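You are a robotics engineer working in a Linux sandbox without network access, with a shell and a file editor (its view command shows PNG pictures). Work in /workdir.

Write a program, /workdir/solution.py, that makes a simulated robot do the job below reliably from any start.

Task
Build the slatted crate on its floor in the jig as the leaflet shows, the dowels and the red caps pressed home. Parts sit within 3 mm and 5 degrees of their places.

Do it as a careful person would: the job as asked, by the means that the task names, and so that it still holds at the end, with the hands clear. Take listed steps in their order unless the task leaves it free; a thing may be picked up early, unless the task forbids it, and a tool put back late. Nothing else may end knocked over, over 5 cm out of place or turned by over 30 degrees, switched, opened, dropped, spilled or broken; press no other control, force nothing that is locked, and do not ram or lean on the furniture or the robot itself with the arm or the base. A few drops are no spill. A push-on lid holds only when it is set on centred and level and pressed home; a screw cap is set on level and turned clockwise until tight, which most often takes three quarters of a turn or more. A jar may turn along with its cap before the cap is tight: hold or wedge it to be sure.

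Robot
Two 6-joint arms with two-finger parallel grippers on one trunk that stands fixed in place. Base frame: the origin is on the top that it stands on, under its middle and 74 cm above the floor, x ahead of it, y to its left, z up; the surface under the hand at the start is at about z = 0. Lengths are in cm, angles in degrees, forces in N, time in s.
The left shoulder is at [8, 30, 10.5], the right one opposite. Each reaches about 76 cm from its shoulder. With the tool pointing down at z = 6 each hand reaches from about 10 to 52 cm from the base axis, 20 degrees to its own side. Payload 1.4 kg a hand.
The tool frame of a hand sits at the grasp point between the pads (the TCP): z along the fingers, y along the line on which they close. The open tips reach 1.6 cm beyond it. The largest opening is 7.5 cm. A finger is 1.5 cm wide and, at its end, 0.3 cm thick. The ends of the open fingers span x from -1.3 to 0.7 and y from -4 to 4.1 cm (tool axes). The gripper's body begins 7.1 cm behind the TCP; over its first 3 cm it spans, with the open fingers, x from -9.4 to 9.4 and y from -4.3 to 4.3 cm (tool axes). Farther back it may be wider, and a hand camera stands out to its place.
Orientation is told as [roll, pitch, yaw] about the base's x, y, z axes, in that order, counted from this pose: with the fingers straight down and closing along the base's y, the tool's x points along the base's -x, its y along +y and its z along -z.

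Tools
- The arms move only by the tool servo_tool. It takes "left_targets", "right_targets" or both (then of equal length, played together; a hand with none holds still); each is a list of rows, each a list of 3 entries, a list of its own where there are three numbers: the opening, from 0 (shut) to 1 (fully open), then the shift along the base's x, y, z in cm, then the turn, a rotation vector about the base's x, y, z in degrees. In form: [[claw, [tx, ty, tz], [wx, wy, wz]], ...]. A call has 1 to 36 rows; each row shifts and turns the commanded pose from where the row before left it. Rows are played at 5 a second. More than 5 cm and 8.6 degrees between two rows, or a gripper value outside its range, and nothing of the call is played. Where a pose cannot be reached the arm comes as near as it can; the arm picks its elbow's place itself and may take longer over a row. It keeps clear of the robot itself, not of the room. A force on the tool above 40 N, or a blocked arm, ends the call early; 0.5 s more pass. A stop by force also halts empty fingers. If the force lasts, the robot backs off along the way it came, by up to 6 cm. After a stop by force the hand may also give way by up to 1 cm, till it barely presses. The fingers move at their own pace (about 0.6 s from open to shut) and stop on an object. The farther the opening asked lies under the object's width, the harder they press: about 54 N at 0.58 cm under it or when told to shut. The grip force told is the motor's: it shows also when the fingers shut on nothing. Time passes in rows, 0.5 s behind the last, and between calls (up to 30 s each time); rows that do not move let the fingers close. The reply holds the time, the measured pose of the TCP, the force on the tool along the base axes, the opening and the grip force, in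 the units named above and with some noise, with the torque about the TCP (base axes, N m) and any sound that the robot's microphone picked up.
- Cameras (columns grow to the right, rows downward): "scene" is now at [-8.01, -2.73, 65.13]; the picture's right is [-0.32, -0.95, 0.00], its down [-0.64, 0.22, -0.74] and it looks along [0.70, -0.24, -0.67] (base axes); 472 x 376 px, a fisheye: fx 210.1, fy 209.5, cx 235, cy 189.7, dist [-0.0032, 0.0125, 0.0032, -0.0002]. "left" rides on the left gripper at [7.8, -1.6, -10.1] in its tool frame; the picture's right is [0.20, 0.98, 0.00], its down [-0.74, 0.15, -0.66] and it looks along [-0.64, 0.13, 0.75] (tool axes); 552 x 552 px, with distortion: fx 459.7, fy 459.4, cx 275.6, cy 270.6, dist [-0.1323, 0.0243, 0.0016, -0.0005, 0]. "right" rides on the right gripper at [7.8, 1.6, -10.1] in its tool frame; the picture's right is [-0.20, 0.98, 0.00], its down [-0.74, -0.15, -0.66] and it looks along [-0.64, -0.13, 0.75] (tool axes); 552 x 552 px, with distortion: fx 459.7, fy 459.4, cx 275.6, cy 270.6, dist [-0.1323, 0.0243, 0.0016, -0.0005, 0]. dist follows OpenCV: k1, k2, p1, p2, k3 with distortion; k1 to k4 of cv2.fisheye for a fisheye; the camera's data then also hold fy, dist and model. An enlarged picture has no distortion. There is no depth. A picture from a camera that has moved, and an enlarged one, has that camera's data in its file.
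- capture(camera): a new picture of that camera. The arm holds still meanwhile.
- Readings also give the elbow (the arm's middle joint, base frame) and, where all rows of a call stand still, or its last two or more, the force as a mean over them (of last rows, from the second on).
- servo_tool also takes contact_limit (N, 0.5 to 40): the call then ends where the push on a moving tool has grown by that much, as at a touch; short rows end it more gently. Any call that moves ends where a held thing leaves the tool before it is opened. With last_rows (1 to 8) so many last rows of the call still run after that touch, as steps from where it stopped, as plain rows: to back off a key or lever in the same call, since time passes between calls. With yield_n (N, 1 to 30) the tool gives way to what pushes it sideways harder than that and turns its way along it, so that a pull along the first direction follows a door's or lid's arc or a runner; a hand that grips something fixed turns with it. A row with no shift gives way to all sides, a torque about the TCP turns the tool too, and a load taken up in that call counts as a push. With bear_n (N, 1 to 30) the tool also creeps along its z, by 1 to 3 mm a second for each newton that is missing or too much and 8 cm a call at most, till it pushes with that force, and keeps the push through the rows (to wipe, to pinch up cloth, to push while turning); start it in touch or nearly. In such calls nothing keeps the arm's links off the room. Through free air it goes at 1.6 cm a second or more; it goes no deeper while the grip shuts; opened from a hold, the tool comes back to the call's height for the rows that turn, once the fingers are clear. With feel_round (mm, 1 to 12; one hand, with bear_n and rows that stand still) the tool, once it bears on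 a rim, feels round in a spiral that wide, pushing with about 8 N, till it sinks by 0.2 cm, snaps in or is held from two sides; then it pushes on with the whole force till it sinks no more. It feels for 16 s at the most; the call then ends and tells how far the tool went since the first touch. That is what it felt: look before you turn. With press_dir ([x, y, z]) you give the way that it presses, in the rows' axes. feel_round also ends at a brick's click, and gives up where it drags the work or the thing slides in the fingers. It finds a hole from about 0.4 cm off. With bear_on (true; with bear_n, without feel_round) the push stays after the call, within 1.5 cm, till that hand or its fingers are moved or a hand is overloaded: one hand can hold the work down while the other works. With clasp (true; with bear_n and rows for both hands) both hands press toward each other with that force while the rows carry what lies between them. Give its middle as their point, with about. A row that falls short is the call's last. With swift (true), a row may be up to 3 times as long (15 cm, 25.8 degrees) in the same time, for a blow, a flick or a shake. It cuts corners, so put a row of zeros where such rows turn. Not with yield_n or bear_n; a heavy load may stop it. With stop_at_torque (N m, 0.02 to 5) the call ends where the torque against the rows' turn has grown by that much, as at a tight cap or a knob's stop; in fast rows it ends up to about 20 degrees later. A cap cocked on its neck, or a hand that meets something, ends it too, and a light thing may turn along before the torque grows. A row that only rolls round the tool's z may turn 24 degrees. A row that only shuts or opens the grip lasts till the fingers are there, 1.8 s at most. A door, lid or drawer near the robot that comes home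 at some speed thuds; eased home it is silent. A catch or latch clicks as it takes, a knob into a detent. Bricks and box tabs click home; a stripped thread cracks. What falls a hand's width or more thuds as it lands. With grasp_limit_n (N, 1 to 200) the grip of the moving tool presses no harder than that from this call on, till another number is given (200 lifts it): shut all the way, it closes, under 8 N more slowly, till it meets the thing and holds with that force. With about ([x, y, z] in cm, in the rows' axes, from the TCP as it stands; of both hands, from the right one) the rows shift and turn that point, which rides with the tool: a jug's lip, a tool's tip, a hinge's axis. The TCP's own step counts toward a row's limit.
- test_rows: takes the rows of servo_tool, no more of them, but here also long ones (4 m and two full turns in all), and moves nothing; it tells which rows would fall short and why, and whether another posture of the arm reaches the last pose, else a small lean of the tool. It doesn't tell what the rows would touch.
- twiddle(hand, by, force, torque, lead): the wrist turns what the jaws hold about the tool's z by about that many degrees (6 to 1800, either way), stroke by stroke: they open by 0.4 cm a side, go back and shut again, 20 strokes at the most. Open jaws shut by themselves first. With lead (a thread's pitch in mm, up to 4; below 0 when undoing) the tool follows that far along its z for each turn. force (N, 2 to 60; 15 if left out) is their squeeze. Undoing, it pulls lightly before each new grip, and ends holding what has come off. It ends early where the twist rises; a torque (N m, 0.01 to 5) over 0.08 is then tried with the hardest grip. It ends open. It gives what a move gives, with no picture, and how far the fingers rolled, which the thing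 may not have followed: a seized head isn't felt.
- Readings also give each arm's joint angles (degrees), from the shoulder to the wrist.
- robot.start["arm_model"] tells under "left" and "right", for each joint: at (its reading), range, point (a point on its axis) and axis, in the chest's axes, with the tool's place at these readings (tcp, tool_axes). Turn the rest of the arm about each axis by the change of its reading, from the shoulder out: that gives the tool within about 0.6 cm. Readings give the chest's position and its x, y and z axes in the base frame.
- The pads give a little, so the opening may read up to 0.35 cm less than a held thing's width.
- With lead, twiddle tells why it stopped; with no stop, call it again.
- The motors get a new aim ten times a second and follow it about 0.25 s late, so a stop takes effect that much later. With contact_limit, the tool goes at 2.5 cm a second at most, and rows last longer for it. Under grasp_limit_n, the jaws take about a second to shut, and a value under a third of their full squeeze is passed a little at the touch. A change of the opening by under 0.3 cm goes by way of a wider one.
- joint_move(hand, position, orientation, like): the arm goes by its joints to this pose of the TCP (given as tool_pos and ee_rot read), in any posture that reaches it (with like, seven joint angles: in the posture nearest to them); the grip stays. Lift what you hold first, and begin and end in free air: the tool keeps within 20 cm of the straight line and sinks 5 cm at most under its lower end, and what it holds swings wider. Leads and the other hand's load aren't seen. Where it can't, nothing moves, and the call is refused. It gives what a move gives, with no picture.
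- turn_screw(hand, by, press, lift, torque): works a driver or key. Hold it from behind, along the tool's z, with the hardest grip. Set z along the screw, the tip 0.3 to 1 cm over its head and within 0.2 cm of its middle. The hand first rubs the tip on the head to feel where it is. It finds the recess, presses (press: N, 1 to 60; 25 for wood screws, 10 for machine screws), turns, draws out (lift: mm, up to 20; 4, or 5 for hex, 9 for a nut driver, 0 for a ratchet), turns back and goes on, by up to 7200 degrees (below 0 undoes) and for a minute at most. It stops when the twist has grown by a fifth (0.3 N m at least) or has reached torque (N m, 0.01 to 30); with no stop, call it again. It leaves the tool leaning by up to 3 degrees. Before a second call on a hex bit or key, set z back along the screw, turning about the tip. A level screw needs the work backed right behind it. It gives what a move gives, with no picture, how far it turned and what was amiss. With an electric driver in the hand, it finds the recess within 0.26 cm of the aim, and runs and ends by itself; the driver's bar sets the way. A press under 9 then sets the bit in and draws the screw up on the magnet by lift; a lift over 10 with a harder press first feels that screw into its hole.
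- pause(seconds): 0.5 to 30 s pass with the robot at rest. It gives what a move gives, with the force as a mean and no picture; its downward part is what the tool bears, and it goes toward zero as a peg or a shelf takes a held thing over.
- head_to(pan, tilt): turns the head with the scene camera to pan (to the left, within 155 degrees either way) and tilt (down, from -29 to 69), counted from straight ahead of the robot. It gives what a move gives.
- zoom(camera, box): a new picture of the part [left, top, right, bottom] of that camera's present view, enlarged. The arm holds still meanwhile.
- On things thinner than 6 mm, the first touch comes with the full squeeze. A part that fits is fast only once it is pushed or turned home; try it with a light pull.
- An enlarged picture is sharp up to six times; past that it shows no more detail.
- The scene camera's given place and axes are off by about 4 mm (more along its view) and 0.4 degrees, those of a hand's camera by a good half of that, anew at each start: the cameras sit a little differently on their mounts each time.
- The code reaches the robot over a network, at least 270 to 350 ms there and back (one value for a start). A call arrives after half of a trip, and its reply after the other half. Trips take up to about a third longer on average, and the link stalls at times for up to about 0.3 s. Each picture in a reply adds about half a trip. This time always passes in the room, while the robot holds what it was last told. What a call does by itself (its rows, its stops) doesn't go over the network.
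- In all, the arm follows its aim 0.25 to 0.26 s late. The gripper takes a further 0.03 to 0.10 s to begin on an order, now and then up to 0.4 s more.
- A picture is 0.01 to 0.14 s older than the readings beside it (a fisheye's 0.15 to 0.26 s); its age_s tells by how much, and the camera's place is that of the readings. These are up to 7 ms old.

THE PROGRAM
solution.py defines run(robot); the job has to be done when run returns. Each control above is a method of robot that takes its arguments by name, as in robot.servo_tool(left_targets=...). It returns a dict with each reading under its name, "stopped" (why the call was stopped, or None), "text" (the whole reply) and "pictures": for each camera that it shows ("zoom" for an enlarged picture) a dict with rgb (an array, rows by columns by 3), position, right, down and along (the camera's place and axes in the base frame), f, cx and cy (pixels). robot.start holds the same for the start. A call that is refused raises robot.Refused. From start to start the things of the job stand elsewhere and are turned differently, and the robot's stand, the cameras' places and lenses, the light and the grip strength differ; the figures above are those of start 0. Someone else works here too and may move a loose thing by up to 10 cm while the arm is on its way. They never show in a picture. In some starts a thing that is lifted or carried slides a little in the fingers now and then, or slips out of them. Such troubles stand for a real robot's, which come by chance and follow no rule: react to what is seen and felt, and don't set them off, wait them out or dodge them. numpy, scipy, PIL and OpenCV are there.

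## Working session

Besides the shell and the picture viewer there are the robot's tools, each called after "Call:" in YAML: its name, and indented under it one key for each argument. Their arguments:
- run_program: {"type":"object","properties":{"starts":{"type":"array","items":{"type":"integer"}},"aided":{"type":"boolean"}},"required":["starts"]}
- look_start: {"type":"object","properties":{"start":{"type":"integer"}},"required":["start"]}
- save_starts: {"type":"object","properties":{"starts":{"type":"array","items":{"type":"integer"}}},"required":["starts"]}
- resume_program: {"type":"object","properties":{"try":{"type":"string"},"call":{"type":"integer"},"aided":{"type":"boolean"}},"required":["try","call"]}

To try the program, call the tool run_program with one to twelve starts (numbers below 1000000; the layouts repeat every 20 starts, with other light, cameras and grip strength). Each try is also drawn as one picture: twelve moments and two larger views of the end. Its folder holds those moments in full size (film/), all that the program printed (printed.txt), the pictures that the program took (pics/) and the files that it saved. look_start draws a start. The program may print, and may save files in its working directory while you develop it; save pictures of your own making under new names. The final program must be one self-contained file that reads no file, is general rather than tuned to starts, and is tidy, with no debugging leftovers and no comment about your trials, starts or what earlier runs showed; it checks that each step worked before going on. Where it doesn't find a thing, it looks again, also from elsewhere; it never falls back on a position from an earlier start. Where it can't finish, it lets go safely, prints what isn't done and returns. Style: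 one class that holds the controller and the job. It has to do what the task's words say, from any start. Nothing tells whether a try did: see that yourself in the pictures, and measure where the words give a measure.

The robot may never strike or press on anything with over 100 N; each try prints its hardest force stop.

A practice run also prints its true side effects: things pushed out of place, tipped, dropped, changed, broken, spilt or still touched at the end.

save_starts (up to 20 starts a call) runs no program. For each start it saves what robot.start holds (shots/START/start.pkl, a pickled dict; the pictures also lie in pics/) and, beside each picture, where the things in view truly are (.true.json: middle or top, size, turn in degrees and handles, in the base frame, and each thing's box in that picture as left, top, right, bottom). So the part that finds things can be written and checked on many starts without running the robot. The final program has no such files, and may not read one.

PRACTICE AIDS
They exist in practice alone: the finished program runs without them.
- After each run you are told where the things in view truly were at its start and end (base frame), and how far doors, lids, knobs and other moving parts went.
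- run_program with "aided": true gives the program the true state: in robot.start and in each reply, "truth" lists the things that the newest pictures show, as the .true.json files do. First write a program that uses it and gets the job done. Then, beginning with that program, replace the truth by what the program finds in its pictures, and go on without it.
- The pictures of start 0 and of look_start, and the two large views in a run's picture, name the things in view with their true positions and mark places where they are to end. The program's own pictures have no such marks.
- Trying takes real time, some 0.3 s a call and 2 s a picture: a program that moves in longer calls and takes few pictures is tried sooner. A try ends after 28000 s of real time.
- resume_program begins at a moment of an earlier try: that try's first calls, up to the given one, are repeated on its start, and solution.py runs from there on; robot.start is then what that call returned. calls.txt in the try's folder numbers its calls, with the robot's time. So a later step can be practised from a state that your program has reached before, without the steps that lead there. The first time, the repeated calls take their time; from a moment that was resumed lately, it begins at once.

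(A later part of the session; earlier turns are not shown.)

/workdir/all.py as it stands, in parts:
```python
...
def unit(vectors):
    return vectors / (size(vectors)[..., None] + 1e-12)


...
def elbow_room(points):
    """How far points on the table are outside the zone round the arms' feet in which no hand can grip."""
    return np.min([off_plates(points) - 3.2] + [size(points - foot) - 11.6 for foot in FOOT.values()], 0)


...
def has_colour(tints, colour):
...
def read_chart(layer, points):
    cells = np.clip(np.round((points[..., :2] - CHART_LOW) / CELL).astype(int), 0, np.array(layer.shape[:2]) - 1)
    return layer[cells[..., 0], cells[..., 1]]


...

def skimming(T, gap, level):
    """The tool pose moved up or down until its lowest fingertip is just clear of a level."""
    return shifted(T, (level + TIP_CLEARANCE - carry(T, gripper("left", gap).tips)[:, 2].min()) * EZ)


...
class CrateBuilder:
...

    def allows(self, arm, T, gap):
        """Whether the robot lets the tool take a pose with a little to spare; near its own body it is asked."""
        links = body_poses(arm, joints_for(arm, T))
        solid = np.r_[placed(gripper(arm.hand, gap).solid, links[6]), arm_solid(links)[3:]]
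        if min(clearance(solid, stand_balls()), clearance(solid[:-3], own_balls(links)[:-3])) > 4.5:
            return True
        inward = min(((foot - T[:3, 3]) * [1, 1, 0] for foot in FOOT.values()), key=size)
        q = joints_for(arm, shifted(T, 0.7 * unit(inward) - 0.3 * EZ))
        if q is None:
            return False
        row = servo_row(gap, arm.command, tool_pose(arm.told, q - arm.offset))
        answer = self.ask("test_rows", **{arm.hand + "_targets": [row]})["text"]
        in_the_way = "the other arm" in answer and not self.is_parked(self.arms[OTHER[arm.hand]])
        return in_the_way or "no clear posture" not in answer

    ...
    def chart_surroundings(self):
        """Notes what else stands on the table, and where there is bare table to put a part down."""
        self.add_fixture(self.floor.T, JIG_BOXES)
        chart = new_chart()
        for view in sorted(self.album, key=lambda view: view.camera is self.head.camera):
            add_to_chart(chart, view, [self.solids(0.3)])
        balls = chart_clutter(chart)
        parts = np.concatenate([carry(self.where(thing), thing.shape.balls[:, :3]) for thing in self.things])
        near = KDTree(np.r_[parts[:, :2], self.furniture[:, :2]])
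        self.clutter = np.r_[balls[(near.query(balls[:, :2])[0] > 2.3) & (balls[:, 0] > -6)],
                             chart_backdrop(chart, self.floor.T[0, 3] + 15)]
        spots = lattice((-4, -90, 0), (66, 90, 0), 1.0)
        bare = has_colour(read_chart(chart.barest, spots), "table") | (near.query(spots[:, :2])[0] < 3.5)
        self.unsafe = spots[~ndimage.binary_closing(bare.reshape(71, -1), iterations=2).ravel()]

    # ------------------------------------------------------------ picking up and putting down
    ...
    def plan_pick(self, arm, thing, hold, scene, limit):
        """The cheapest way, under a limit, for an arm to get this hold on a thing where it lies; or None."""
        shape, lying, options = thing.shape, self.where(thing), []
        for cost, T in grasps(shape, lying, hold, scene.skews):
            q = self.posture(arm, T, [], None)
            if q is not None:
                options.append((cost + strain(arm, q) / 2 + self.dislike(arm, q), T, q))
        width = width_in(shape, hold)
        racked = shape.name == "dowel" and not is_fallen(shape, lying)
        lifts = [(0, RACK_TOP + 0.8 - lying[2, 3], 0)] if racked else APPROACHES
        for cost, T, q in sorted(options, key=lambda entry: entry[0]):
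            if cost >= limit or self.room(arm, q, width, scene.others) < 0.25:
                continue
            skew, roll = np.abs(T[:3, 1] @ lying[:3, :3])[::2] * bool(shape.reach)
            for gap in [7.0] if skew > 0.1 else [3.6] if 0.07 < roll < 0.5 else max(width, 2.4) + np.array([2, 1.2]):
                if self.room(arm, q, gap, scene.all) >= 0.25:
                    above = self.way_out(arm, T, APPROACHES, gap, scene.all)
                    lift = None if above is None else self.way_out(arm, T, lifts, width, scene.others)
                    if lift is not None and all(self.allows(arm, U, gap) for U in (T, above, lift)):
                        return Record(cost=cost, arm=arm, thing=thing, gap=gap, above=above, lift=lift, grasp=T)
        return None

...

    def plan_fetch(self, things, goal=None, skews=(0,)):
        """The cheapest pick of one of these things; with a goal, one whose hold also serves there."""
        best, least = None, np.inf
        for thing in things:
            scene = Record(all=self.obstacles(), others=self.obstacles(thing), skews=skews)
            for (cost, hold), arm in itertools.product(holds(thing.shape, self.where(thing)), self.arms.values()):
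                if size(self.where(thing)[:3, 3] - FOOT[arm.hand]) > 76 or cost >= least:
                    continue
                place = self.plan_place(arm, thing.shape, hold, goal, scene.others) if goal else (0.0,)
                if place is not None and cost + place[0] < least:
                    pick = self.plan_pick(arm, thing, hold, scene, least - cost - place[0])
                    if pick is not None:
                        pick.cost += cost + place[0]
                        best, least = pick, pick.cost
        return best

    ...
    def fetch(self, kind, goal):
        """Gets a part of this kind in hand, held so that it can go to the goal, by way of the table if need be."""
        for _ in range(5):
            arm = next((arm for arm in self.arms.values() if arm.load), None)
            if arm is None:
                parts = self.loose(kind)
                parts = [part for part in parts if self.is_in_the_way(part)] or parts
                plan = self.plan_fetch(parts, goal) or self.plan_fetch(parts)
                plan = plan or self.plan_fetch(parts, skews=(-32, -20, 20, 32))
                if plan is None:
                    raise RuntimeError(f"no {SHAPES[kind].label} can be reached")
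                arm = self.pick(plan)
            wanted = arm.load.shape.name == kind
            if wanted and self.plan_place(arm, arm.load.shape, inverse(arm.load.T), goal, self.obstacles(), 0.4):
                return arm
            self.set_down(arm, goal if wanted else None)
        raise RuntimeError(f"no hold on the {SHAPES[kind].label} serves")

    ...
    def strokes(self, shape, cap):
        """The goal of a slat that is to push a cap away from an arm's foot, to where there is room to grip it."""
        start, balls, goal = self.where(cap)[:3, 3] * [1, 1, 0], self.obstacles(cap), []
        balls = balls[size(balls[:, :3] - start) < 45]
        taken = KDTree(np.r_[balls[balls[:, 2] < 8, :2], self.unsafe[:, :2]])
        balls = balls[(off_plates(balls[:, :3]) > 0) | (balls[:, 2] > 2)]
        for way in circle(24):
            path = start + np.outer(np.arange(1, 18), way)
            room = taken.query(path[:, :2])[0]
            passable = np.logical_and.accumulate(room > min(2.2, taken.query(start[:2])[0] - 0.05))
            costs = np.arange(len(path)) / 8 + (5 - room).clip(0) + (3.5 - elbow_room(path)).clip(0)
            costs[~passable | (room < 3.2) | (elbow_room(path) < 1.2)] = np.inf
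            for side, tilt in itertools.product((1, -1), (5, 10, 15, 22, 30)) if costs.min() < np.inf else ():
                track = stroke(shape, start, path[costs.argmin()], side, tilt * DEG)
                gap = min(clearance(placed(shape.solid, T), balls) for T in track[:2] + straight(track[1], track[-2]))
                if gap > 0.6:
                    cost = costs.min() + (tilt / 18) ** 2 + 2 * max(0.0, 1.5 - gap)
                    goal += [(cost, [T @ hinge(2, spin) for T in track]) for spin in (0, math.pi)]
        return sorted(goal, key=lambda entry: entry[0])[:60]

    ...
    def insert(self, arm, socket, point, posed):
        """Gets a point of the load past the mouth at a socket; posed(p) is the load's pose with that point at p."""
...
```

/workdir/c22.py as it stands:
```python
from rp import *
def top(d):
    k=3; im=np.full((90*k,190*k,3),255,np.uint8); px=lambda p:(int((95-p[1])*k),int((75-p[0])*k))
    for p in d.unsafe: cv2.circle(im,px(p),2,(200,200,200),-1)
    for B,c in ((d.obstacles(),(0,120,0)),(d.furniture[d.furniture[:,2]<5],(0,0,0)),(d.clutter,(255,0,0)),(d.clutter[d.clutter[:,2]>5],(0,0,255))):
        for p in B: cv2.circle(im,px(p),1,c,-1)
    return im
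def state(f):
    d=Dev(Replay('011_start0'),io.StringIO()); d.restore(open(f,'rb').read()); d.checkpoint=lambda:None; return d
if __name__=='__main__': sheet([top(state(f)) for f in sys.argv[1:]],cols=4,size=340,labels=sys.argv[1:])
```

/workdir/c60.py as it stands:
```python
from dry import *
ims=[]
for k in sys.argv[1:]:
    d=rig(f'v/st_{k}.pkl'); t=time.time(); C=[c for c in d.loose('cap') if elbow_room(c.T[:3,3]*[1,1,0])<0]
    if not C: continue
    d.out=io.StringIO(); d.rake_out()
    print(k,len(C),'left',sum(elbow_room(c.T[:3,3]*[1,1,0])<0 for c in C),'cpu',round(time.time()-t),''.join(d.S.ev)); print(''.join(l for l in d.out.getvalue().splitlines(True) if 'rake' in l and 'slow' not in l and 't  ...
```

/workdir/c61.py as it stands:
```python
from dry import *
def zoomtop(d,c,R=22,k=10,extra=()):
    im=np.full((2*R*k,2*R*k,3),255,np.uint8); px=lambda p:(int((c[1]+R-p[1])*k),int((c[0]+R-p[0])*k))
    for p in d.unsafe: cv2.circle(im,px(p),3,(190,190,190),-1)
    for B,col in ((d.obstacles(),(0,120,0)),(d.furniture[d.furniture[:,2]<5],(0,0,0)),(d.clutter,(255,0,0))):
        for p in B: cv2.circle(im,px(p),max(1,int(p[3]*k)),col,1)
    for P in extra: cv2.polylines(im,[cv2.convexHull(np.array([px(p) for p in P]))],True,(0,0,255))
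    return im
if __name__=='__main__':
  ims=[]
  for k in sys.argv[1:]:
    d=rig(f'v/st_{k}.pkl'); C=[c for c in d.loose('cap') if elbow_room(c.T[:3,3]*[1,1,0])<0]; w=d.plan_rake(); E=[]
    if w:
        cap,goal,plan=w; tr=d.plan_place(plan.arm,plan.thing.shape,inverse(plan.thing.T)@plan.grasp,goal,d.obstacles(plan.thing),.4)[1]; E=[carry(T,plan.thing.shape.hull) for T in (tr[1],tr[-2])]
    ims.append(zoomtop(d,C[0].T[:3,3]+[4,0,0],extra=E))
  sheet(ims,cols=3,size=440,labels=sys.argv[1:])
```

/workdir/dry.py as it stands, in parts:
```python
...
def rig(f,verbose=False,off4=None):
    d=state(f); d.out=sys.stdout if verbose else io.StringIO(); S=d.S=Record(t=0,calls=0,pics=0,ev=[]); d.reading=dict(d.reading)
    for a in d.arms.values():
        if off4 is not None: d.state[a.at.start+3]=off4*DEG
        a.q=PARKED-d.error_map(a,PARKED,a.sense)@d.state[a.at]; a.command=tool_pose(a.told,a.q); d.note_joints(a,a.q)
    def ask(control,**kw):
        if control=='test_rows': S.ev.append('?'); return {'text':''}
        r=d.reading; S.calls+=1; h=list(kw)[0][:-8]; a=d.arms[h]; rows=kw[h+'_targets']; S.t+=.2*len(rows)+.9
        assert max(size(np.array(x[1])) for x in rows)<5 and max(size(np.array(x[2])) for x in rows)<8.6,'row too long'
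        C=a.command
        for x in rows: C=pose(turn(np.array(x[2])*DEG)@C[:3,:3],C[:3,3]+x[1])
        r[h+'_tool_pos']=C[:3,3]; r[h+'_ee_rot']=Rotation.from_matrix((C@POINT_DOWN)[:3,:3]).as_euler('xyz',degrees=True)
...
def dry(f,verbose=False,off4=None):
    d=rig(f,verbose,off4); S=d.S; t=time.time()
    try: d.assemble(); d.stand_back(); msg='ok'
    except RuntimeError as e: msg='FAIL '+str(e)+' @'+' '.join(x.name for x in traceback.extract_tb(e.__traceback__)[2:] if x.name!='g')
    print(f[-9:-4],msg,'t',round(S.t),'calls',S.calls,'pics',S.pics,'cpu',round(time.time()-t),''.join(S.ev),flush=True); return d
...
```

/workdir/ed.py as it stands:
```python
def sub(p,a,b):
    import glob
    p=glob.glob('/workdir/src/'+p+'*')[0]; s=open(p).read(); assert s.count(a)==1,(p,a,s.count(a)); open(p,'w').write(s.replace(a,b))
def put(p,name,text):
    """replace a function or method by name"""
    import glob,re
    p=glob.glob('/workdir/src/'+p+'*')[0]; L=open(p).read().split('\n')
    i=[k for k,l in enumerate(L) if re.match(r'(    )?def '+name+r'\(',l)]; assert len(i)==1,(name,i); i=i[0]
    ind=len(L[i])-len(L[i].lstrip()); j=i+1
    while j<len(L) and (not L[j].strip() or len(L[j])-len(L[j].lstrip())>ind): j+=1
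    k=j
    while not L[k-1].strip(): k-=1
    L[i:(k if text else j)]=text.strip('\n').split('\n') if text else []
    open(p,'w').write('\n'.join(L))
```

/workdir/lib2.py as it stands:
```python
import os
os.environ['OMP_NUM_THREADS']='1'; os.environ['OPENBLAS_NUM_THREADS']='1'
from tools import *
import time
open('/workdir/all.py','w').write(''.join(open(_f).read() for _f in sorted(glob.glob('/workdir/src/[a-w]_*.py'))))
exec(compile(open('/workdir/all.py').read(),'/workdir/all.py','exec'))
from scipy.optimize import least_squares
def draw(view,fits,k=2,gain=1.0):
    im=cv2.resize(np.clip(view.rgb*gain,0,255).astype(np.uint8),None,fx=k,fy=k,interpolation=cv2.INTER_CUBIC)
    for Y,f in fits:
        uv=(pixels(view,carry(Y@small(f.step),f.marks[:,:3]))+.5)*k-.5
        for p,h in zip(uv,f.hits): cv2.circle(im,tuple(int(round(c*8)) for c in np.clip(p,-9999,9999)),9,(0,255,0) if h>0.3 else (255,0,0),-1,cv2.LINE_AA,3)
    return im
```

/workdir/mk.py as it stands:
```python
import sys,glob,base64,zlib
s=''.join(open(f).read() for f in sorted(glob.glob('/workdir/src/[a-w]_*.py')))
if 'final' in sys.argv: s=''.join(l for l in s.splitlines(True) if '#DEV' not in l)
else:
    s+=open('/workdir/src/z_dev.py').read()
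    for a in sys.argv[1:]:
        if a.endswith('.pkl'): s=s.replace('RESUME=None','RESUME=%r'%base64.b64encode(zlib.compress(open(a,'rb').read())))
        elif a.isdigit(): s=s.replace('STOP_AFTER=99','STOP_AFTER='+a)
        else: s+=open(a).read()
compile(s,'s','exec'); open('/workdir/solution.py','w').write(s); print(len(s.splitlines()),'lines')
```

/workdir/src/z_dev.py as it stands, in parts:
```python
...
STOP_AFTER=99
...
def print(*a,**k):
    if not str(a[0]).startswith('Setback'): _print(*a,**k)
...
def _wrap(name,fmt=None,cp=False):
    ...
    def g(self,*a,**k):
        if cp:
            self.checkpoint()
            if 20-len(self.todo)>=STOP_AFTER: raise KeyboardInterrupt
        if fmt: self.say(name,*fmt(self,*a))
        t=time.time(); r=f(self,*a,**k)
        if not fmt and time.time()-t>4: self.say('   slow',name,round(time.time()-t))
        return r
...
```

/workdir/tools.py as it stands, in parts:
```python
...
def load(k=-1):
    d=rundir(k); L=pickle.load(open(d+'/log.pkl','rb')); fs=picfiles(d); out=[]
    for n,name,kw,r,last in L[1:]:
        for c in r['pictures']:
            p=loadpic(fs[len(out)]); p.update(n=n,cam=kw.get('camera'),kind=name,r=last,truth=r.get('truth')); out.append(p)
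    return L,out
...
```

View /workdir/v/a.png

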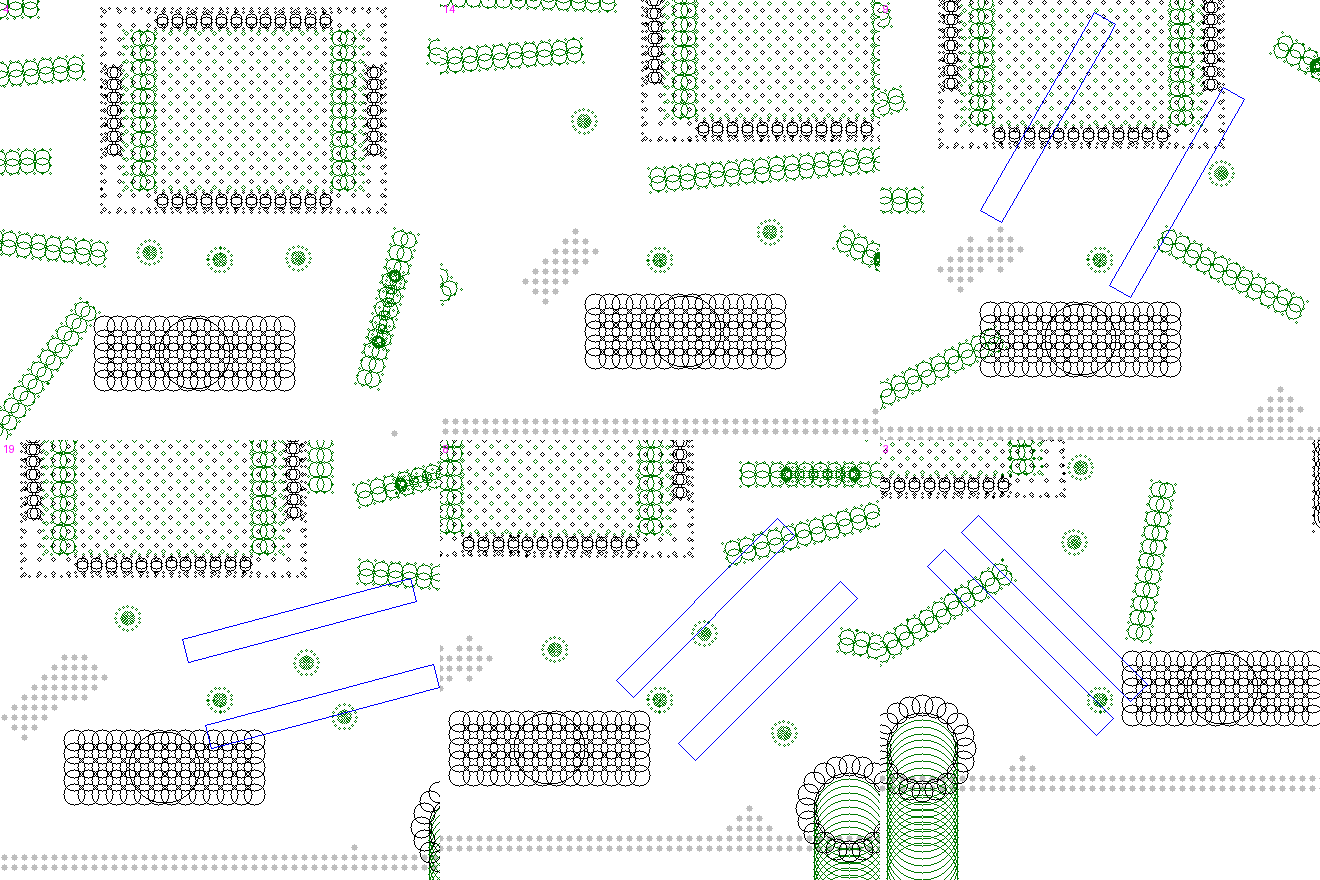

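```bash
cd /workdir && cat > /tmp/e3.py <<'E'
import sys; sys.path.insert(0,'/workdir')
from ed import *
sub('m_','''        bare = has_colour(read_chart(chart.barest, spots), "table") | (near.query(spots[:, :2])[0] < 3.5)
        self.unsafe = spots[~ndimage.binary_closing(bare.reshape(71, -1), iterations=2).ravel()]
''','''        tints = read_chart(chart.barest, spots)
        bare = has_colour(tints, "table") | (near.query(spots[:, :2])[0] < 3.5)
        bare |= np.isnan(tints[:, 0]) & (elbow_room(spots) < 10) & (spots[:, 0] > 2)
        self.unsafe = spots[~ndimage.binary_closing(bare.reshape(71, -1), iterations=2).ravel()]
''')
sub('n_','costs[~passable | (room < 3.2) | (elbow_room(path) < 1.2)] = np.inf','costs[~passable | (room < 2.7) | (elbow_room(path) < 0.4)] = np.inf')
sub('l_','''    def allows(self, arm, T, gap):
        """Whether the robot lets the tool take a pose with a little to spare; near its own body it is asked."""''','''    def allows(self, arm, T, gap, spare=0.0):
        """Whether the robot lets the tool take a pose, with this much to spare; near its own body it is asked."""''')
sub('l_','0.7 * unit(inward)','spare * unit(inward)')
sub('n_','all(self.allows(arm, U, gap) for U in (T, above, lift))','all(self.allows(arm, U, gap, scene.spare) for U in (T, above, lift))')
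sub('n_','''    def plan_fetch(self, things, goal=None, skews=(0,)):
        """The cheapest pick of one of these things; with a goal, one whose hold also serves there."""
        best, least = None, np.inf
''','''    def plan_fetch(self, things, goal=None, last_resort=False):
        """The cheapest pick of one of these things; with a goal, one whose hold also serves there."""
        best, least = None, np.inf
        skews, spare = (SKEWS, 0.0) if last_resort else ((0,), 0.7)
''')
sub('n_','skews=skews)','skews=skews, spare=spare)')
sub('n_','plan_fetch(parts, skews=(-32, -20, 20, 32))','plan_fetch(parts, last_resort=True)')
sub('e_','''

def skimming(''','''SKEWS = (-32, -20, 0, 20, 32)


def skimming(''')
s=open('/workdir/dry.py').read()
s=s.replace("    for a in d.arms.values():\n        if off4","    d.unsafe=d.unsafe[~((elbow_room(d.unsafe)<10)&(d.unsafe[:,0]>2)&(KDTree(d.clutter[:,:2]).query(d.unsafe[:,:2])[0]>3))]\n    for a in d.arms.values():\n        if off4")
open('/workdir/dry.py','w').write(s)
E
python /tmp/e3.py; (timeout 550 python c60.py 4 9 > o1.txt 2>&1 &  timeout 550 python c60.py 14 19 > o2.txt 2>&1; wait); cat o1.txt o2.txt; python c61.py 4 14 9
```

```text
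4 2 left 1 cpu 2  RAKE[ Ll10>]
0 pick left long [ 1.2 47.5  0.8] cost 10.4 gap 4.4 at [-2.3  0.   1.3] pitch/roll [-15.   0.] q [-118.    9.  123.   61.   84.   25.]
0   rake 8.645123400415864 [15.4 27.4  0. ] [23.9 33.1  5.6] [25.1 28.4  5.6] [-9.  -2.4 -3.7]
9 1 left 0 cpu 4  RAKE[ Ll6>]
0 pick left long [19.6 57.8  0.8] cost 5.5 gap 4.4 at [-2.1 -0.   1.2] pitch/roll [-5.  0.] q [-70.  28.  94.  62.  89.  22.]
0   rake 4.3328797157321555 [13.9 28.1  0. ] [23.6 24.8  4.2] [23.6 42.7  4.2] [-9.7  0.  -2.6]
14 1 left 0 cpu 2  RAKE[ Ll6>]
0 pick left long [19.  60.7  0.8] cost 5.6 gap 4.4 at [2.1 0.  1.2] pitch/roll [-5. -0.] q [-62.  35.  84.  66.  94. -24.]
0   rake 4.410959642084692 [13.2 32.5  0. ] [23.4 31.8  4.2] [19.3 47.2  4.2] [9.3 2.5 2.6]
19 1 left 0 cpu 3  RAKE[ Ll7>]
0 pick left long [16.6 60.9  0.8] cost 6.7 gap 4.4 at [3.9 0.  1.2] pitch/roll [ 3.1 -0. ] q [-72.  31.  90.  57.  91.  -4.]
0   rake 5.041915111717871 [12.7 24.5  0. ] [12.  14.3  4.2] [20.6 16.6  4.2] [ 2.5 -9.3  2.6]
```

View /workdir/v/a.png

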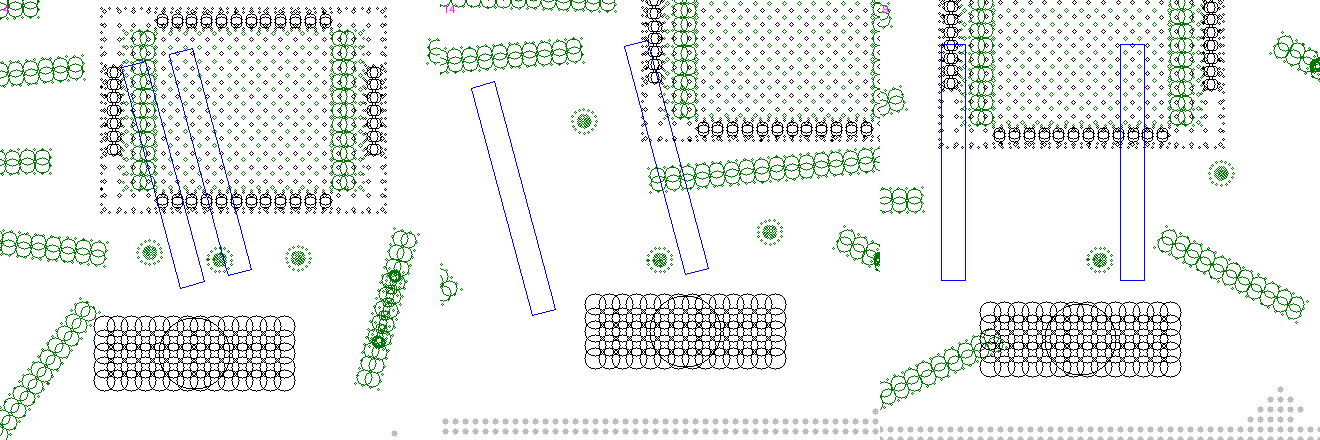

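```bash
cd /workdir && python - <<'E'
from ed import *
sub('z_',"if 20-len(self.todo)>=STOP_AFTER: raise","if name!='rake' and 20-len(self.todo)>=STOP_AFTER: raise")
E
python mk.py 0
```

```text
2711 lines
```

Call:
run_program:
  starts: [414,404,408]
  aided: true

```text
start 414: the program ran to its end; ended at 211 s after 102 calls; force stops 0; side effects: none; picture: runs/024_start414/film.png
truly, at the start (base frame, cm): long drilled slat middle [19.0, 60.7, 0.8], turned -143.0 degrees; long drilled slat middle [39.6, 48.8, 0.8], turned -92.0 degrees; short drilled slat middle [27.9, -9.2, 0.8], turned -94.0 degrees; short drilled slat middle [39.8, -7.4, 0.8], turned 40.0 degrees; green slat middle [22.2, 21.5, 0.8], turned 95.0 degrees; green slat middle [44.3, 50.0, 0.8], turned -90.0 degrees; short drilled slat middle [4.5, -18.5, 0.8], turned 167.0 degrees; short drilled slat middle [55.1, -15.7, 0.8], turned 85.0 degrees; long drilled slat middle [49.1, 55.5, 0.8], turned -88.0 degrees; long drilled slat middle [33.2, 52.2, 0.8], turned -86.0 degrees; crate handle middle [11.8, 7.5, 2.3], turned -117.0 degrees; crate handle middle [63.5, 2.2, 2.3], turned 138.0 degrees; corner dowel middle [23.8, -21.0, 6.8], turned -90.0 degrees; corner dowel middle [28.8, -21.0, 6.8], turned -90.0 degrees; corner dowel middle [33.8, -21.0, 6.8], turned -90.0 degrees; corner dowel middle [38.8, -21.0, 6.8], turned -90.0 degrees
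truly, at the end (base frame, cm): long drilled slat middle [20.9, 60.1, 0.8], turned -112.0 degrees; long drilled slat middle [39.6, 48.8, 0.8], turned -92.0 degrees; short drilled slat middle [27.9, -9.2, 0.8], turned -94.0 degrees; short drilled slat middle [39.8, -7.4, 0.8], turned 40.0 degrees; green slat middle [22.2, 21.5, 0.8], turned 95.0 degrees; green slat middle [44.3, 50.0, 0.8], turned -90.0 degrees; short drilled slat middle [4.5, -18.5, 0.8], turned 167.0 degrees; short drilled slat middle [55.1, -15.7, 0.8], turned 85.0 degrees; long drilled slat middle [49.1, 55.5, 0.8], turned -88.0 degrees; long drilled slat middle [33.2, 52.2, 0.8], turned -86.0 degrees; crate handle middle [11.8, 7.5, 2.3], turned -117.0 degrees; crate handle middle [63.5, 2.2, 2.3], turned 138.0 degrees; corner dowel middle [23.8, -21.0, 6.8], turned -90.0 degrees; corner dowel middle [28.8, -21.0, 6.8], turned -90.0 degrees; corner dowel middle [33.8, -21.0, 6.8], turned -90.0 degrees; corner dowel middle [38.8, -21.0, 6.8], turned -90.0 degrees
FAIL KeyboardInterrupt() calls 102 pics 55 real 266 cpu 13 left 20

start 404: the program ran to its end; ended at 234 s after 108 calls; force stops 0; side effects: none; picture: runs/024_start404/film.png
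truly, at the start (base frame, cm): long drilled slat middle [1.1, 47.4, 0.8], turned -36.0 degrees; long drilled slat middle [33.5, 53.0, 0.8], turned -85.0 degrees; short drilled slat middle [19.9, -4.3, 0.8], turned -118.0 degrees; short drilled slat middle [48.2, -16.8, 0.8], turned 178.0 degrees; green slat middle [17.2, 50.7, 0.8], turned -96.0 degrees; green slat middle [40.4, 57.5, 0.8], turned -88.0 degrees; short drilled slat middle [7.6, -12.8, 0.8], turned 76.0 degrees; short drilled slat middle [35.6, -1.4, 0.8], turned -95.0 degrees; long drilled slat middle [44.8, 55.0, 0.8], turned -90.0 degrees; long drilled slat middle [25.0, 56.4, 0.8], turned -89.0 degrees; crate handle middle [10.5, 10.7, 2.3], turned 166.0 degrees; crate handle middle [52.4, 12.5, 2.3], turned 132.0 degrees; corner dowel middle [18.8, -16.0, 6.8], turned -90.0 degrees; corner dowel middle [23.8, -16.0, 6.8], turned -90.0 degrees; corner dowel middle [28.8, -16.0, 6.8], turned -90.0 degrees; corner dowel middle [33.8, -16.0, 6.8], turned -90.0 degrees
truly, at the end (base frame, cm): long drilled slat middle [9.2, 57.1, 0.8], turned -90.0 degrees; long drilled slat middle [33.5, 53.0, 0.8], turned -85.0 degrees; short drilled slat middle [19.9, -4.3, 0.8], turned -118.0 degrees; short drilled slat middle [48.2, -16.8, 0.8], turned 178.0 degrees; green slat middle [17.2, 50.7, 0.8], turned -96.0 degrees; green slat middle [40.4, 57.5, 0.8], turned -88.0 degrees; short drilled slat middle [7.6, -12.8, 0.8], turned 76.0 degrees; short drilled slat middle [35.6, -1.4, 0.8], turned -95.0 degrees; long drilled slat middle [44.8, 55.0, 0.8], turned -90.0 degrees; long drilled slat middle [25.0, 56.4, 0.8], turned -89.0 degrees; crate handle middle [10.5, 10.7, 2.3], turned 166.0 degrees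; crate handle middle [52.4, 12.5, 2.3], turned 132.0 degrees; corner dowel middle [18.8, -16.0, 6.8], turned -90.0 degrees; corner dowel middle [23.8, -16.0, 6.8], turned -90.0 degrees; corner dowel middle [28.8, -16.0, 6.8], turned -90.0 degrees; corner dowel middle [33.8, -16.0, 6.8], turned -90.0 degrees
FAIL KeyboardInterrupt() calls 108 pics 57 real 280 cpu 14 left 20

start 408: the program ran to its end; ended at 284 s after 129 calls; force stops 0; side effects: none; picture: runs/024_start408/film.png
truly, at the start (base frame, cm): long drilled slat middle [15.1, 60.6, 0.8], turned 45.0 degrees; long drilled slat middle [39.2, 61.6, 0.8], turned -91.0 degrees; short drilled slat middle [27.3, 4.7, 0.8], turned 105.0 degrees; short drilled slat middle [56.5, -11.9, 0.8], turned 117.0 degrees; green slat middle [27.4, 62.3, 0.8], turned -89.0 degrees; green slat middle [44.4, 60.8, 0.8], turned -91.0 degrees; short drilled slat middle [15.4, -6.8, 0.8], turned 81.0 degrees; short drilled slat middle [41.1, 5.1, 0.8], turned 66.0 degrees; long drilled slat middle [49.5, 60.2, 0.8], turned -91.0 degrees; long drilled slat middle [33.5, 63.6, 0.8], turned -85.0 degrees; crate handle middle [33.3, 3.0, 2.3], turned -90.0 degrees; crate handle middle [56.0, 12.1, 2.3], turned -100.0 degrees; corner dowel middle [23.8, -11.0, 6.8], turned -90.0 degrees; corner dowel middle [28.8, -11.0, 6.8], turned -90.0 degrees; corner dowel middle [33.8, -11.0, 6.8], turned -90.0 degrees; corner dowel middle [38.8, -11.0, 6.8], turned -90.0 degrees
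truly, at the end (base frame, cm): long drilled slat middle [15.0, 63.1, 0.8], turned 67.0 degrees; long drilled slat middle [39.2, 61.6, 0.8], turned -91.0 degrees; short drilled slat middle [27.3, 4.7, 0.8], turned 105.0 degrees; short drilled slat middle [56.5, -11.9, 0.8], turned 117.0 degrees; green slat middle [27.4, 62.3, 0.8], turned -89.0 degrees; green slat middle [44.4, 60.8, 0.8], turned -91.0 degrees; short drilled slat middle [15.4, -6.8, 0.8], turned 81.0 degrees; short drilled slat middle [41.1, 5.1, 0.8], turned 66.0 degrees; long drilled slat middle [49.5, 60.2, 0.8], turned -91.0 degrees; long drilled slat middle [33.5, 63.6, 0.8], turned -85.0 degrees; crate handle middle [33.3, 3.0, 2.3], turned -90.0 degrees; crate handle middle [56.0, 12.1, 2.3], turned -100.0 degrees; corner dowel middle [23.8, -11.0, 6.8], turned -90.0 degrees; corner dowel middle [28.8, -11.0, 6.8], turned -90.0 degrees; corner dowel middle [33.8, -11.0, 6.8], turned -90.0 degrees; corner dowel middle [38.8, -11.0, 6.8], turned -90.0 degrees
FAIL KeyboardInterrupt() calls 129 pics 64 real 345 cpu 18 left 20
```

```bash
cd /workdir && cat lg.sh; for r in 414 404 408; do awk '/ rake /{p=1} p' runs/024_start$r/log.txt | grep -v "would fall" | grep -v '^  File\|^    \|^Trace\|^Key' | cut -c1-170; done
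```

```text
# lg.sh RUN [from to] : log without views ; V=1 with views
f=$(ls -d runs/*$1)/log.txt
awk -v a=${2:-0} -v b=${3:-99999} -v V=${V:-0} '/Traceback/{tb=1} tb{ if($1=="File") printf "%s ",$NF; else if(/^[A-Z]/) print; next} $1>=a && $1<=b && (V || $2!="v") && !(/stops so far/ && NF<12)' $f | sed 's/  */ /g; s/\[ /[/g' | cut -c1-${W:-200}
77 rake 16 t 149.3
77 pick left long [19.  60.6  0.8] cost 5.7 gap 4.4 at [ 2.1 -0.   1.2] pitch/roll [-5. -0.] q [-62.  35.  84.  66.  93. -24.]
79     v 79 l l8:81 | d17[-1,-1,0] d18[-1,-1,0] d19[-1,-1,0] d20[-1,-1,0]
81     v 81 l  | d17[-1,-1,0] d18[-1,-1,0] d19[-1,-1,0] d20[-1,-1,0]
85   rake 4.503602179503574 [13.2 32.4  0. ] [23.4 31.7  4.2] [19.3 47.   4.2] [9.3 2.5 2.6]
87     v 87 l l15:79 f0:75 g7:75 l8:80 l9:70 l10:78 c11:73 | l15[0,-1,0] d17[-1,-1,0] d18[-1,-1,0] d19[-1,-1,0] d20[-1,-1,0]
90     v 90 s f0:72 c11:86 g12:80 c13:80 l15:63 | l15[1,-1,0] d17[-1,-1,0] d18[-1,-1,0] d19[-1,-1,0] d20[-1,-1,0]
93 set_down left
95     v 95 l l15:79 l8:81 | l15[0,-1,0] d17[-1,-1,0] d18[-1,-1,0] d19[-1,-1,0] d20[-1,-1,0]
100     v 100 l l8:81 l15:86 | d17[-1,-1,0] d18[-1,-1,0] d19[-1,-1,0] d20[-1,-1,0]
102     v 102 l l15:68 c16:85 | d17[-1,-1,0] d18[-1,-1,0] d19[-1,-1,0] d20[-1,-1,0]
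102 Traceback (most recent call last):

82 rake 6 t 170.6
82 pick left long [ 1.1 47.3  0.8] cost 10.4 gap 4.4 at [-2.3  0.   1.3] pitch/roll [-15.  -0.] q [-118.    9.  123.   61.   84.   25.]
84     v 84 l  | d17[-1,0,0] d18[-1,0,0] d19[-1,0,0] d20[-1,0,0]
86     v 86 l  | d17[-1,0,0] d18[-1,0,0] d19[-1,0,0] d20[-1,0,0]
90   rake 8.691273898172174 [15.3 27.3  0. ] [23.8 33.   5.6] [25.1 28.3  5.6] [-9.  -2.4 -3.7]
93     v 93 l g7:65 l8:72 l9:69 l10:73 | l15[-1,0,1] d17[-1,0,0] d18[-1,0,0] d19[-1,0,0] d20[-1,0,0]
96     v 96 s f0:70 c11:86 c12:77 l15:55 | l15[0,0,0] d17[-1,0,0] d18[-1,0,0] d19[-1,0,0] d20[-1,0,0]
99 set_down left
101     v 101 l g14:72 | l15[-1,-1,1] d17[-1,0,0] d18[-1,0,0] d19[-1,0,0] d20[-1,0,0]
106     v 106 l g14:73 l15:82 | d17[-1,0,0] d18[-1,0,0] d19[-1,0,0] d20[-1,0,0]
108     v 108 l f0:64 c11:82 c12:82 c16:83 | d17[-1,0,0] d18[-1,0,0] d19[-1,0,0] d20[-1,0,0]
108 Traceback (most recent call last):

80 rake 60 t 159.5
80 pick left long [15.2 60.7  0.8] cost 3.4 gap 4.4 at [-1.8  0.   1.2] pitch/roll [10. -0.] q [-71.  18. 107.  46.  87. -25.]
82     v 82 l g9:73 g10:20X19 l11:73 l12:81 l13:48 | d17[0,0,0] d18[0,0,0] d19[0,1,0] d20[0,1,0]
84     v 84 l  | d17[0,0,0] d18[0,0,0] d19[0,1,0] d20[0,1,0]
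89   rake 2.9164061058913466 [10.8 19.   0. ] [20.  14.5  5.6] [13.7  8.2  5.6] [-6.6  6.6 -3.7]
91     v 91 l l15:77 f0:81 h2:78 s3:80 h4:71 s5:78 s6:81 d17:76 d18:58 d19:51 | l15[0,0,-1] d17[0,0,0] d18[0,0,0] d19[0,1,0] d20[0,1,0]
92     v 92 s h2:76 s3:85 s5:88 s6:82 c7:82 c8:80 c14:81 l15:81 | l15[0,0,0] d17[0,0,0] d18[0,0,0] d19[0,1,0] d20[0,1,0]
95 set_down left
97     v 97 l l15:81 g9:74 l12:81 | l15[0,0,0] d17[0,0,0] d18[0,0,0] d19[0,1,0] d20[0,1,0]
102     v 102 l g9:76 l12:81 l15:84 | d17[0,0,0] d18[0,0,0] d19[0,1,0] d20[0,1,0]
104     v 104 l c7:80 c14:86 | d17[0,0,0] d18[0,0,0] d19[0,1,0] d20[0,1,0]
104 rake 60 t 224.0
104 pick left long [15.  63.   0.8] cost 3.8 gap 4.4 at [-1.9  0.   1.2] pitch/roll [ 3. -0.] q [-74.  29.  92.  57.  91.  -6.]
106     v 106 l g9:77 l12:80 | d17[0,0,0] d18[0,0,0] d19[0,1,0] d20[0,1,0]
108     v 108 l  | d17[0,0,0] d18[0,0,0] d19[0,1,0] d20[0,1,0]
112   rake 3.0456087723216854 [15.8 29.5  0. ] [24.3 35.2  4.2] [26.8 25.7  4.2] [-9.3 -2.5 -2.6]
114     v 114 l l15:76 f0:71 g9:73 g10:56 l11:82 l12:81 l13:72 | l15[-1,0,0] d17[0,0,0] d18[0,0,0] d19[0,1,0] d20[0,1,0]
117     v 117 s f0:75 c8:86 l15:62 c16:87 | l15[0,0,0] d17[0,0,0] d18[0,0,0] d19[0,1,0] d20[0,1,0]
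120 set_down left
122     v 122 l l15:80 g9:74 l12:82 | l15[0,-1,0] d17[0,0,0] d18[0,0,0] d19[0,1,0] d20[0,1,0]
127     v 127 l g9:76 l12:73 l15:85 | d17[0,0,0] d18[0,0,0] d19[0,1,0] d20[0,1,0]
129     v 129 l s6:77 c8:79 c16:85 | d17[0,0,0] d18[0,0,0] d19[0,1,0] d20[0,1,0]
129 Traceback (most recent call last):
```

```bash
cd /workdir && python vv.py 024_start414 90 102 raw=1 size=420 && cp v/a.png v/b.png && V=1 W=190 sh lg.sh 022_start309 470 530 | grep -v "would fall"
```

```text
470 ! ['every row is in reach']
471 ! ['every row is in reach']
471 pick left green [0.8 48.7 0.8] cost 2.9 gap 4.4 at [0.2 0. 1.2] pitch/roll [10. -0.] q [-107. -13. 139. 44. 92. 9.]
473 ! ['every row is in reach']
474 ! ['every row is in reach']
476 v 476 l | d17[0,-1,0] d18[0,-1,-1] d19[0,-1,0] d20[0,-1,-1]
478 v 478 l | d17[0,-1,0] d18[0,-1,-1] d19[0,-1,0] d20[0,-1,-1]
483 v 483 s f0:69 s2:82 h3:63 c4:83 l10:86 l11:71 s12:71 s14:75 l15:76 d17:71 d19:74 d20:65 | g16[1,-2,1] d17[0,-1,0] d18[0,-1,-1] d19[0,-1,0] d20[0,-1,-1]
486 v 486 l g16:11X25 f0:48 s1:82 s2:83 h3:66 c4:84 h5:73 c6:87 c7:84 l11:48 s12:69 d20:74 | g16[0,2,2] d17[-4,1,0] d18[-2,-1,-1] d19[-1,-1,0] d20[-1,-1,-1]
487 v 487 r f0:57 h5:74 c6:78 g8:62 l10:68 l11:62 s12:62 c13:81 s14:53 g16:39X28 d17:20X46 d18:72 d19:62 d20:69 | g16[0,2,2] d17[-4,1,0] d18[-1,0,-1] d19[-1,-1,0] d20[-1,-1,-1]
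488 v 488 s f0:72 s2:79 h3:60 c4:85 l11:44 s12:67 s14:44 l15:48 g16:24/8X64 d19:65 d20:56 | g16[0,2,2] d17[-4,1,0] d18[-1,-1,-1] d19[-1,-1,0] d20[-1,-1,-1]
488 insert left
493 settled [0.2 0.1 0.2]
494 v 494 l g16:14X25 f0:44 s1:81 s2:83 h3:66 c4:86 h5:73 c7:84 l11:70 s12:70 d20:75 | g16[0,2,2] d17[-4,0,0] d18[-1,-1,-1] d19[-1,-1,0] d20[-1,-1,-1]
495 v 495 r f0:59 h5:77 c6:81 g8:63 l10:70 l11:64 s12:63 c13:80 s14:54 g16:48 d18:72 d19:71 d20:69 | g16[0,2,6] d17[-4,0,0] d18[-1,-1,-1] d19[-1,-1,0] d20[-1,-1,-1]
496 v 496 s f0:70 s2:77 h3:58 c4:84 l11:48 s12:67 s14:36X12 l15:46 g16:14X60 d19:71 d20:55 | g16[0,2,6] d17[-4,0,0] d18[-1,-1,-1] d19[-1,-1,0] d20[-1,-1,-1]
496 line_up [-0.1 -0.1 2.4] [-4.2 0.8 -3. ]
502 settled [0.7 0.2 -0.2]
503 v 503 l g16:6X25 f0:48 s1:80 s2:83 h3:66 c4:85 h5:74 c7:84 l11:78 s12:72 d20:76 | g16[-1,3,5] d17[-4,0,0] d18[-1,-1,-1] d19[-1,-1,0] d20[-1,-1,-1]
504 v 504 r f0:56 h5:80 c6:83 g8:64 l10:71 l11:68 s12:64 c13:82 s14:55 g16:44 d18:71 d19:73 d20:70 | g16[-1,3,5] d17[-4,0,0] d18[-1,0,-1] d19[-1,-1,0] d20[-1,-1,-1]
505 v 505 s f0:66 s2:70 h3:58 c4:77 l11:45 s12:62 l15:45 g16:19X60 d19:72 d20:46 | g16[-1,3,5] d17[-4,0,0] d18[-1,0,-1] d19[-1,-1,0] d20[-1,0,-1]
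505 line_up [0.2 0.2 -0.5] [-4.6 0.7 -2.9]
511 settled [-1.2 -0. 0.3]
512 v 512 l g16:7X26 f0:47 s1:80 s2:83 h3:66 c4:85 h5:74 c7:84 l11:78 s12:72 d20:74 | g16[0,2,5] d17[-4,0,0] d18[-1,0,-1] d19[-1,-1,0] d20[-1,-1,-1]
513 v 513 r f0:57 h5:80 c6:83 g8:65 l10:72 l11:70 s12:63 c13:81 s14:55 g16:31X38 d18:71 d19:72 d20:70 | g16[0,2,5] d17[-4,0,0] d18[-1,0,-1] d19[-1,-1,0] d20[-1,0,-1]
514 v 514 s f0:67 s2:71 h3:56 c4:77 l11:51 s12:63 s14:48X13 l15:46 g16:19X59 d19:72 d20:48 | g16[0,2,5] d17[-4,0,0] d18[-1,0,-1] d19[-1,-1,0] d20[-1,0,-1]
514 line_up [-1.7 -0.3 0.6] [-4.4 0.3 -2.3]
520 settled [-0.5 -0.1 0.4]
521 v 521 l g16:12X25 f0:44 s1:77 s2:82 h3:66 c4:86 h5:73 c7:84 l11:80 s12:72 d20:75 | g16[0,3,5] d17[-4,0,0] d18[-1,0,-1] d19[-1,-1,0] d20[-1,0,-1]
522 v 522 r f0:56 h5:79 c6:83 g8:64 l10:73 l11:70 s12:63 c13:82 s14:55 g16:40X38 d18:69 d19:71 d20:71 | g16[0,3,5] d17[-4,0,0] d18[-1,0,-1] d19[-1,-1,0] d20[-1,0,-1]
523 v 523 s f0:68 s2:71 h3:56 c4:77 l11:63 s12:64 s14:49X12 l15:50 g16:20X59 d19:73 d20:48 | g16[0,3,5] d17[-4,0,0] d18[-1,0,-1] d19[-1,-1,0] d20[-1,0,-1]
523 line_up [-0.7 0.1 0.4] [-4.6 0.2 -2.5]
529 settled [-0.8 -0.1 0. ]
530 v 530 l g16:5X26 f0:48 s1:78 s2:83 h3:66 c4:86 h5:72 c7:84 l11:81 s12:73 d20:74 | g16[0,2,5] d17[-4,0,0] d18[-2,0,-1] d19[-1,-1,0] d20[-1,0,-1]
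```

View /workdir/v/b.png

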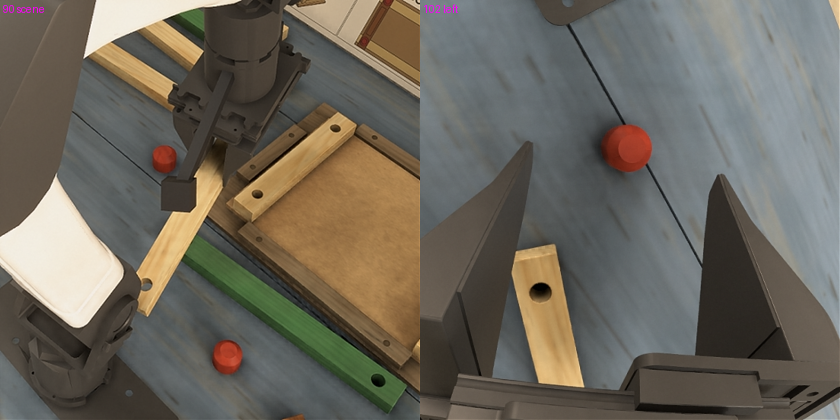

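```bash
cd /workdir && python vv.py 022_start309 482 486 487 488 size=480 cols=2; python - <<'E'
import pickle
L=pickle.load(open('/workdir/runs/022_start309/log.pkl','rb'))
for n,c,kw,r,_ in L[479:489]:
    print(n,c,[ (k,len(v)) for k,v in kw.items() if 'targets' in k],r.get('stopped'),r.get('left_finger_gap'),r.get('left_wrist_force'),r.get('left_joint angles'),[ (t['centre'],t.get('turn'),t.get('tilt')) for t in r.get('truth',[]) if t['name']=='green slat'])
print([t for t in L[488][3]['truth'] if t['name']=='green slat'])
E
```

```text
479 servo_tool [('left_targets', 7)] None 4.4 [0.3, -0.3, 1.5] [-106.7, -13.6, 0.0, 138.9, 43.1, 95.6, 11.1] [([0.8, 48.8, 0.8], None, 0), ([44.3, 64.0, 0.8], None, 0)]
480 servo_tool [('left_targets', 2)] None 2.29 [2.1, -3.2, 4.6] [-106.7, -13.5, 0.0, 138.9, 43.0, 95.6, 11.1] [([0.8, 48.7, 0.8], None, 0), ([44.3, 64.0, 0.8], None, 0)]
481 servo_tool [('left_targets', 13)] None 2.29 [-0.4, 0.2, -7.0] [-106.2, -17.5, 0.0, 126.7, 58.3, 95.7, 11.5] [([0.6, 49.3, 7.1], None, 25), ([44.3, 64.0, 0.8], None, 0)]
482 capture [] None None None None [([0.6, 49.3, 7.1], None, 25), ([44.3, 64.0, 0.8], None, 0)]
483 zoom [] None None None None [([0.6, 49.3, 7.1], None, 25), ([44.3, 64.0, 0.8], None, 0)]
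484 servo_tool [('left_targets', 36)] None 2.29 [-4.1, -0.9, -3.0] [-25.2, 1.8, 0.0, 86.2, 79.6, 86.7, -58.9] [([32.8, 44.9, 18.1], None, 29), ([44.3, 64.0, 0.8], None, 0)]
485 servo_tool [('left_targets', 17)] None 2.29 [-4.0, -0.3, -0.4] [3.7, 15.8, 0.0, 75.3, 87.2, 83.7, -83.6] [([40.1, 29.7, 15.6], None, 26), ([44.3, 64.0, 0.8], None, 0)]
486 capture [] None None None None [([40.1, 29.7, 15.6], None, 26), ([44.3, 64.0, 0.8], None, 0)]
487 capture [] None None None None [([40.1, 29.7, 15.6], None, 26), ([44.3, 64.0, 0.8], None, 0)]
488 zoom [] None None None None [([40.1, 29.7, 15.6], None, 26), ([44.3, 64.0, 0.8], None, 0)]
[{'name': 'green slat', 'centre': [40.1, 29.7, 15.6], 'size': [24.0, 2.4, 1.6], 'yaw': 91.0, 'tilt': 26, 'foot_top_z': [9.6, 21.6]}, {'name': 'green slat', 'centre': [44.3, 64.0, 0.8], 'size': [24.0, 2.4, 1.6], 'yaw': -96.0, 'tilt': 0, 'foot_top_z': [0.0, 1.6]}]
```

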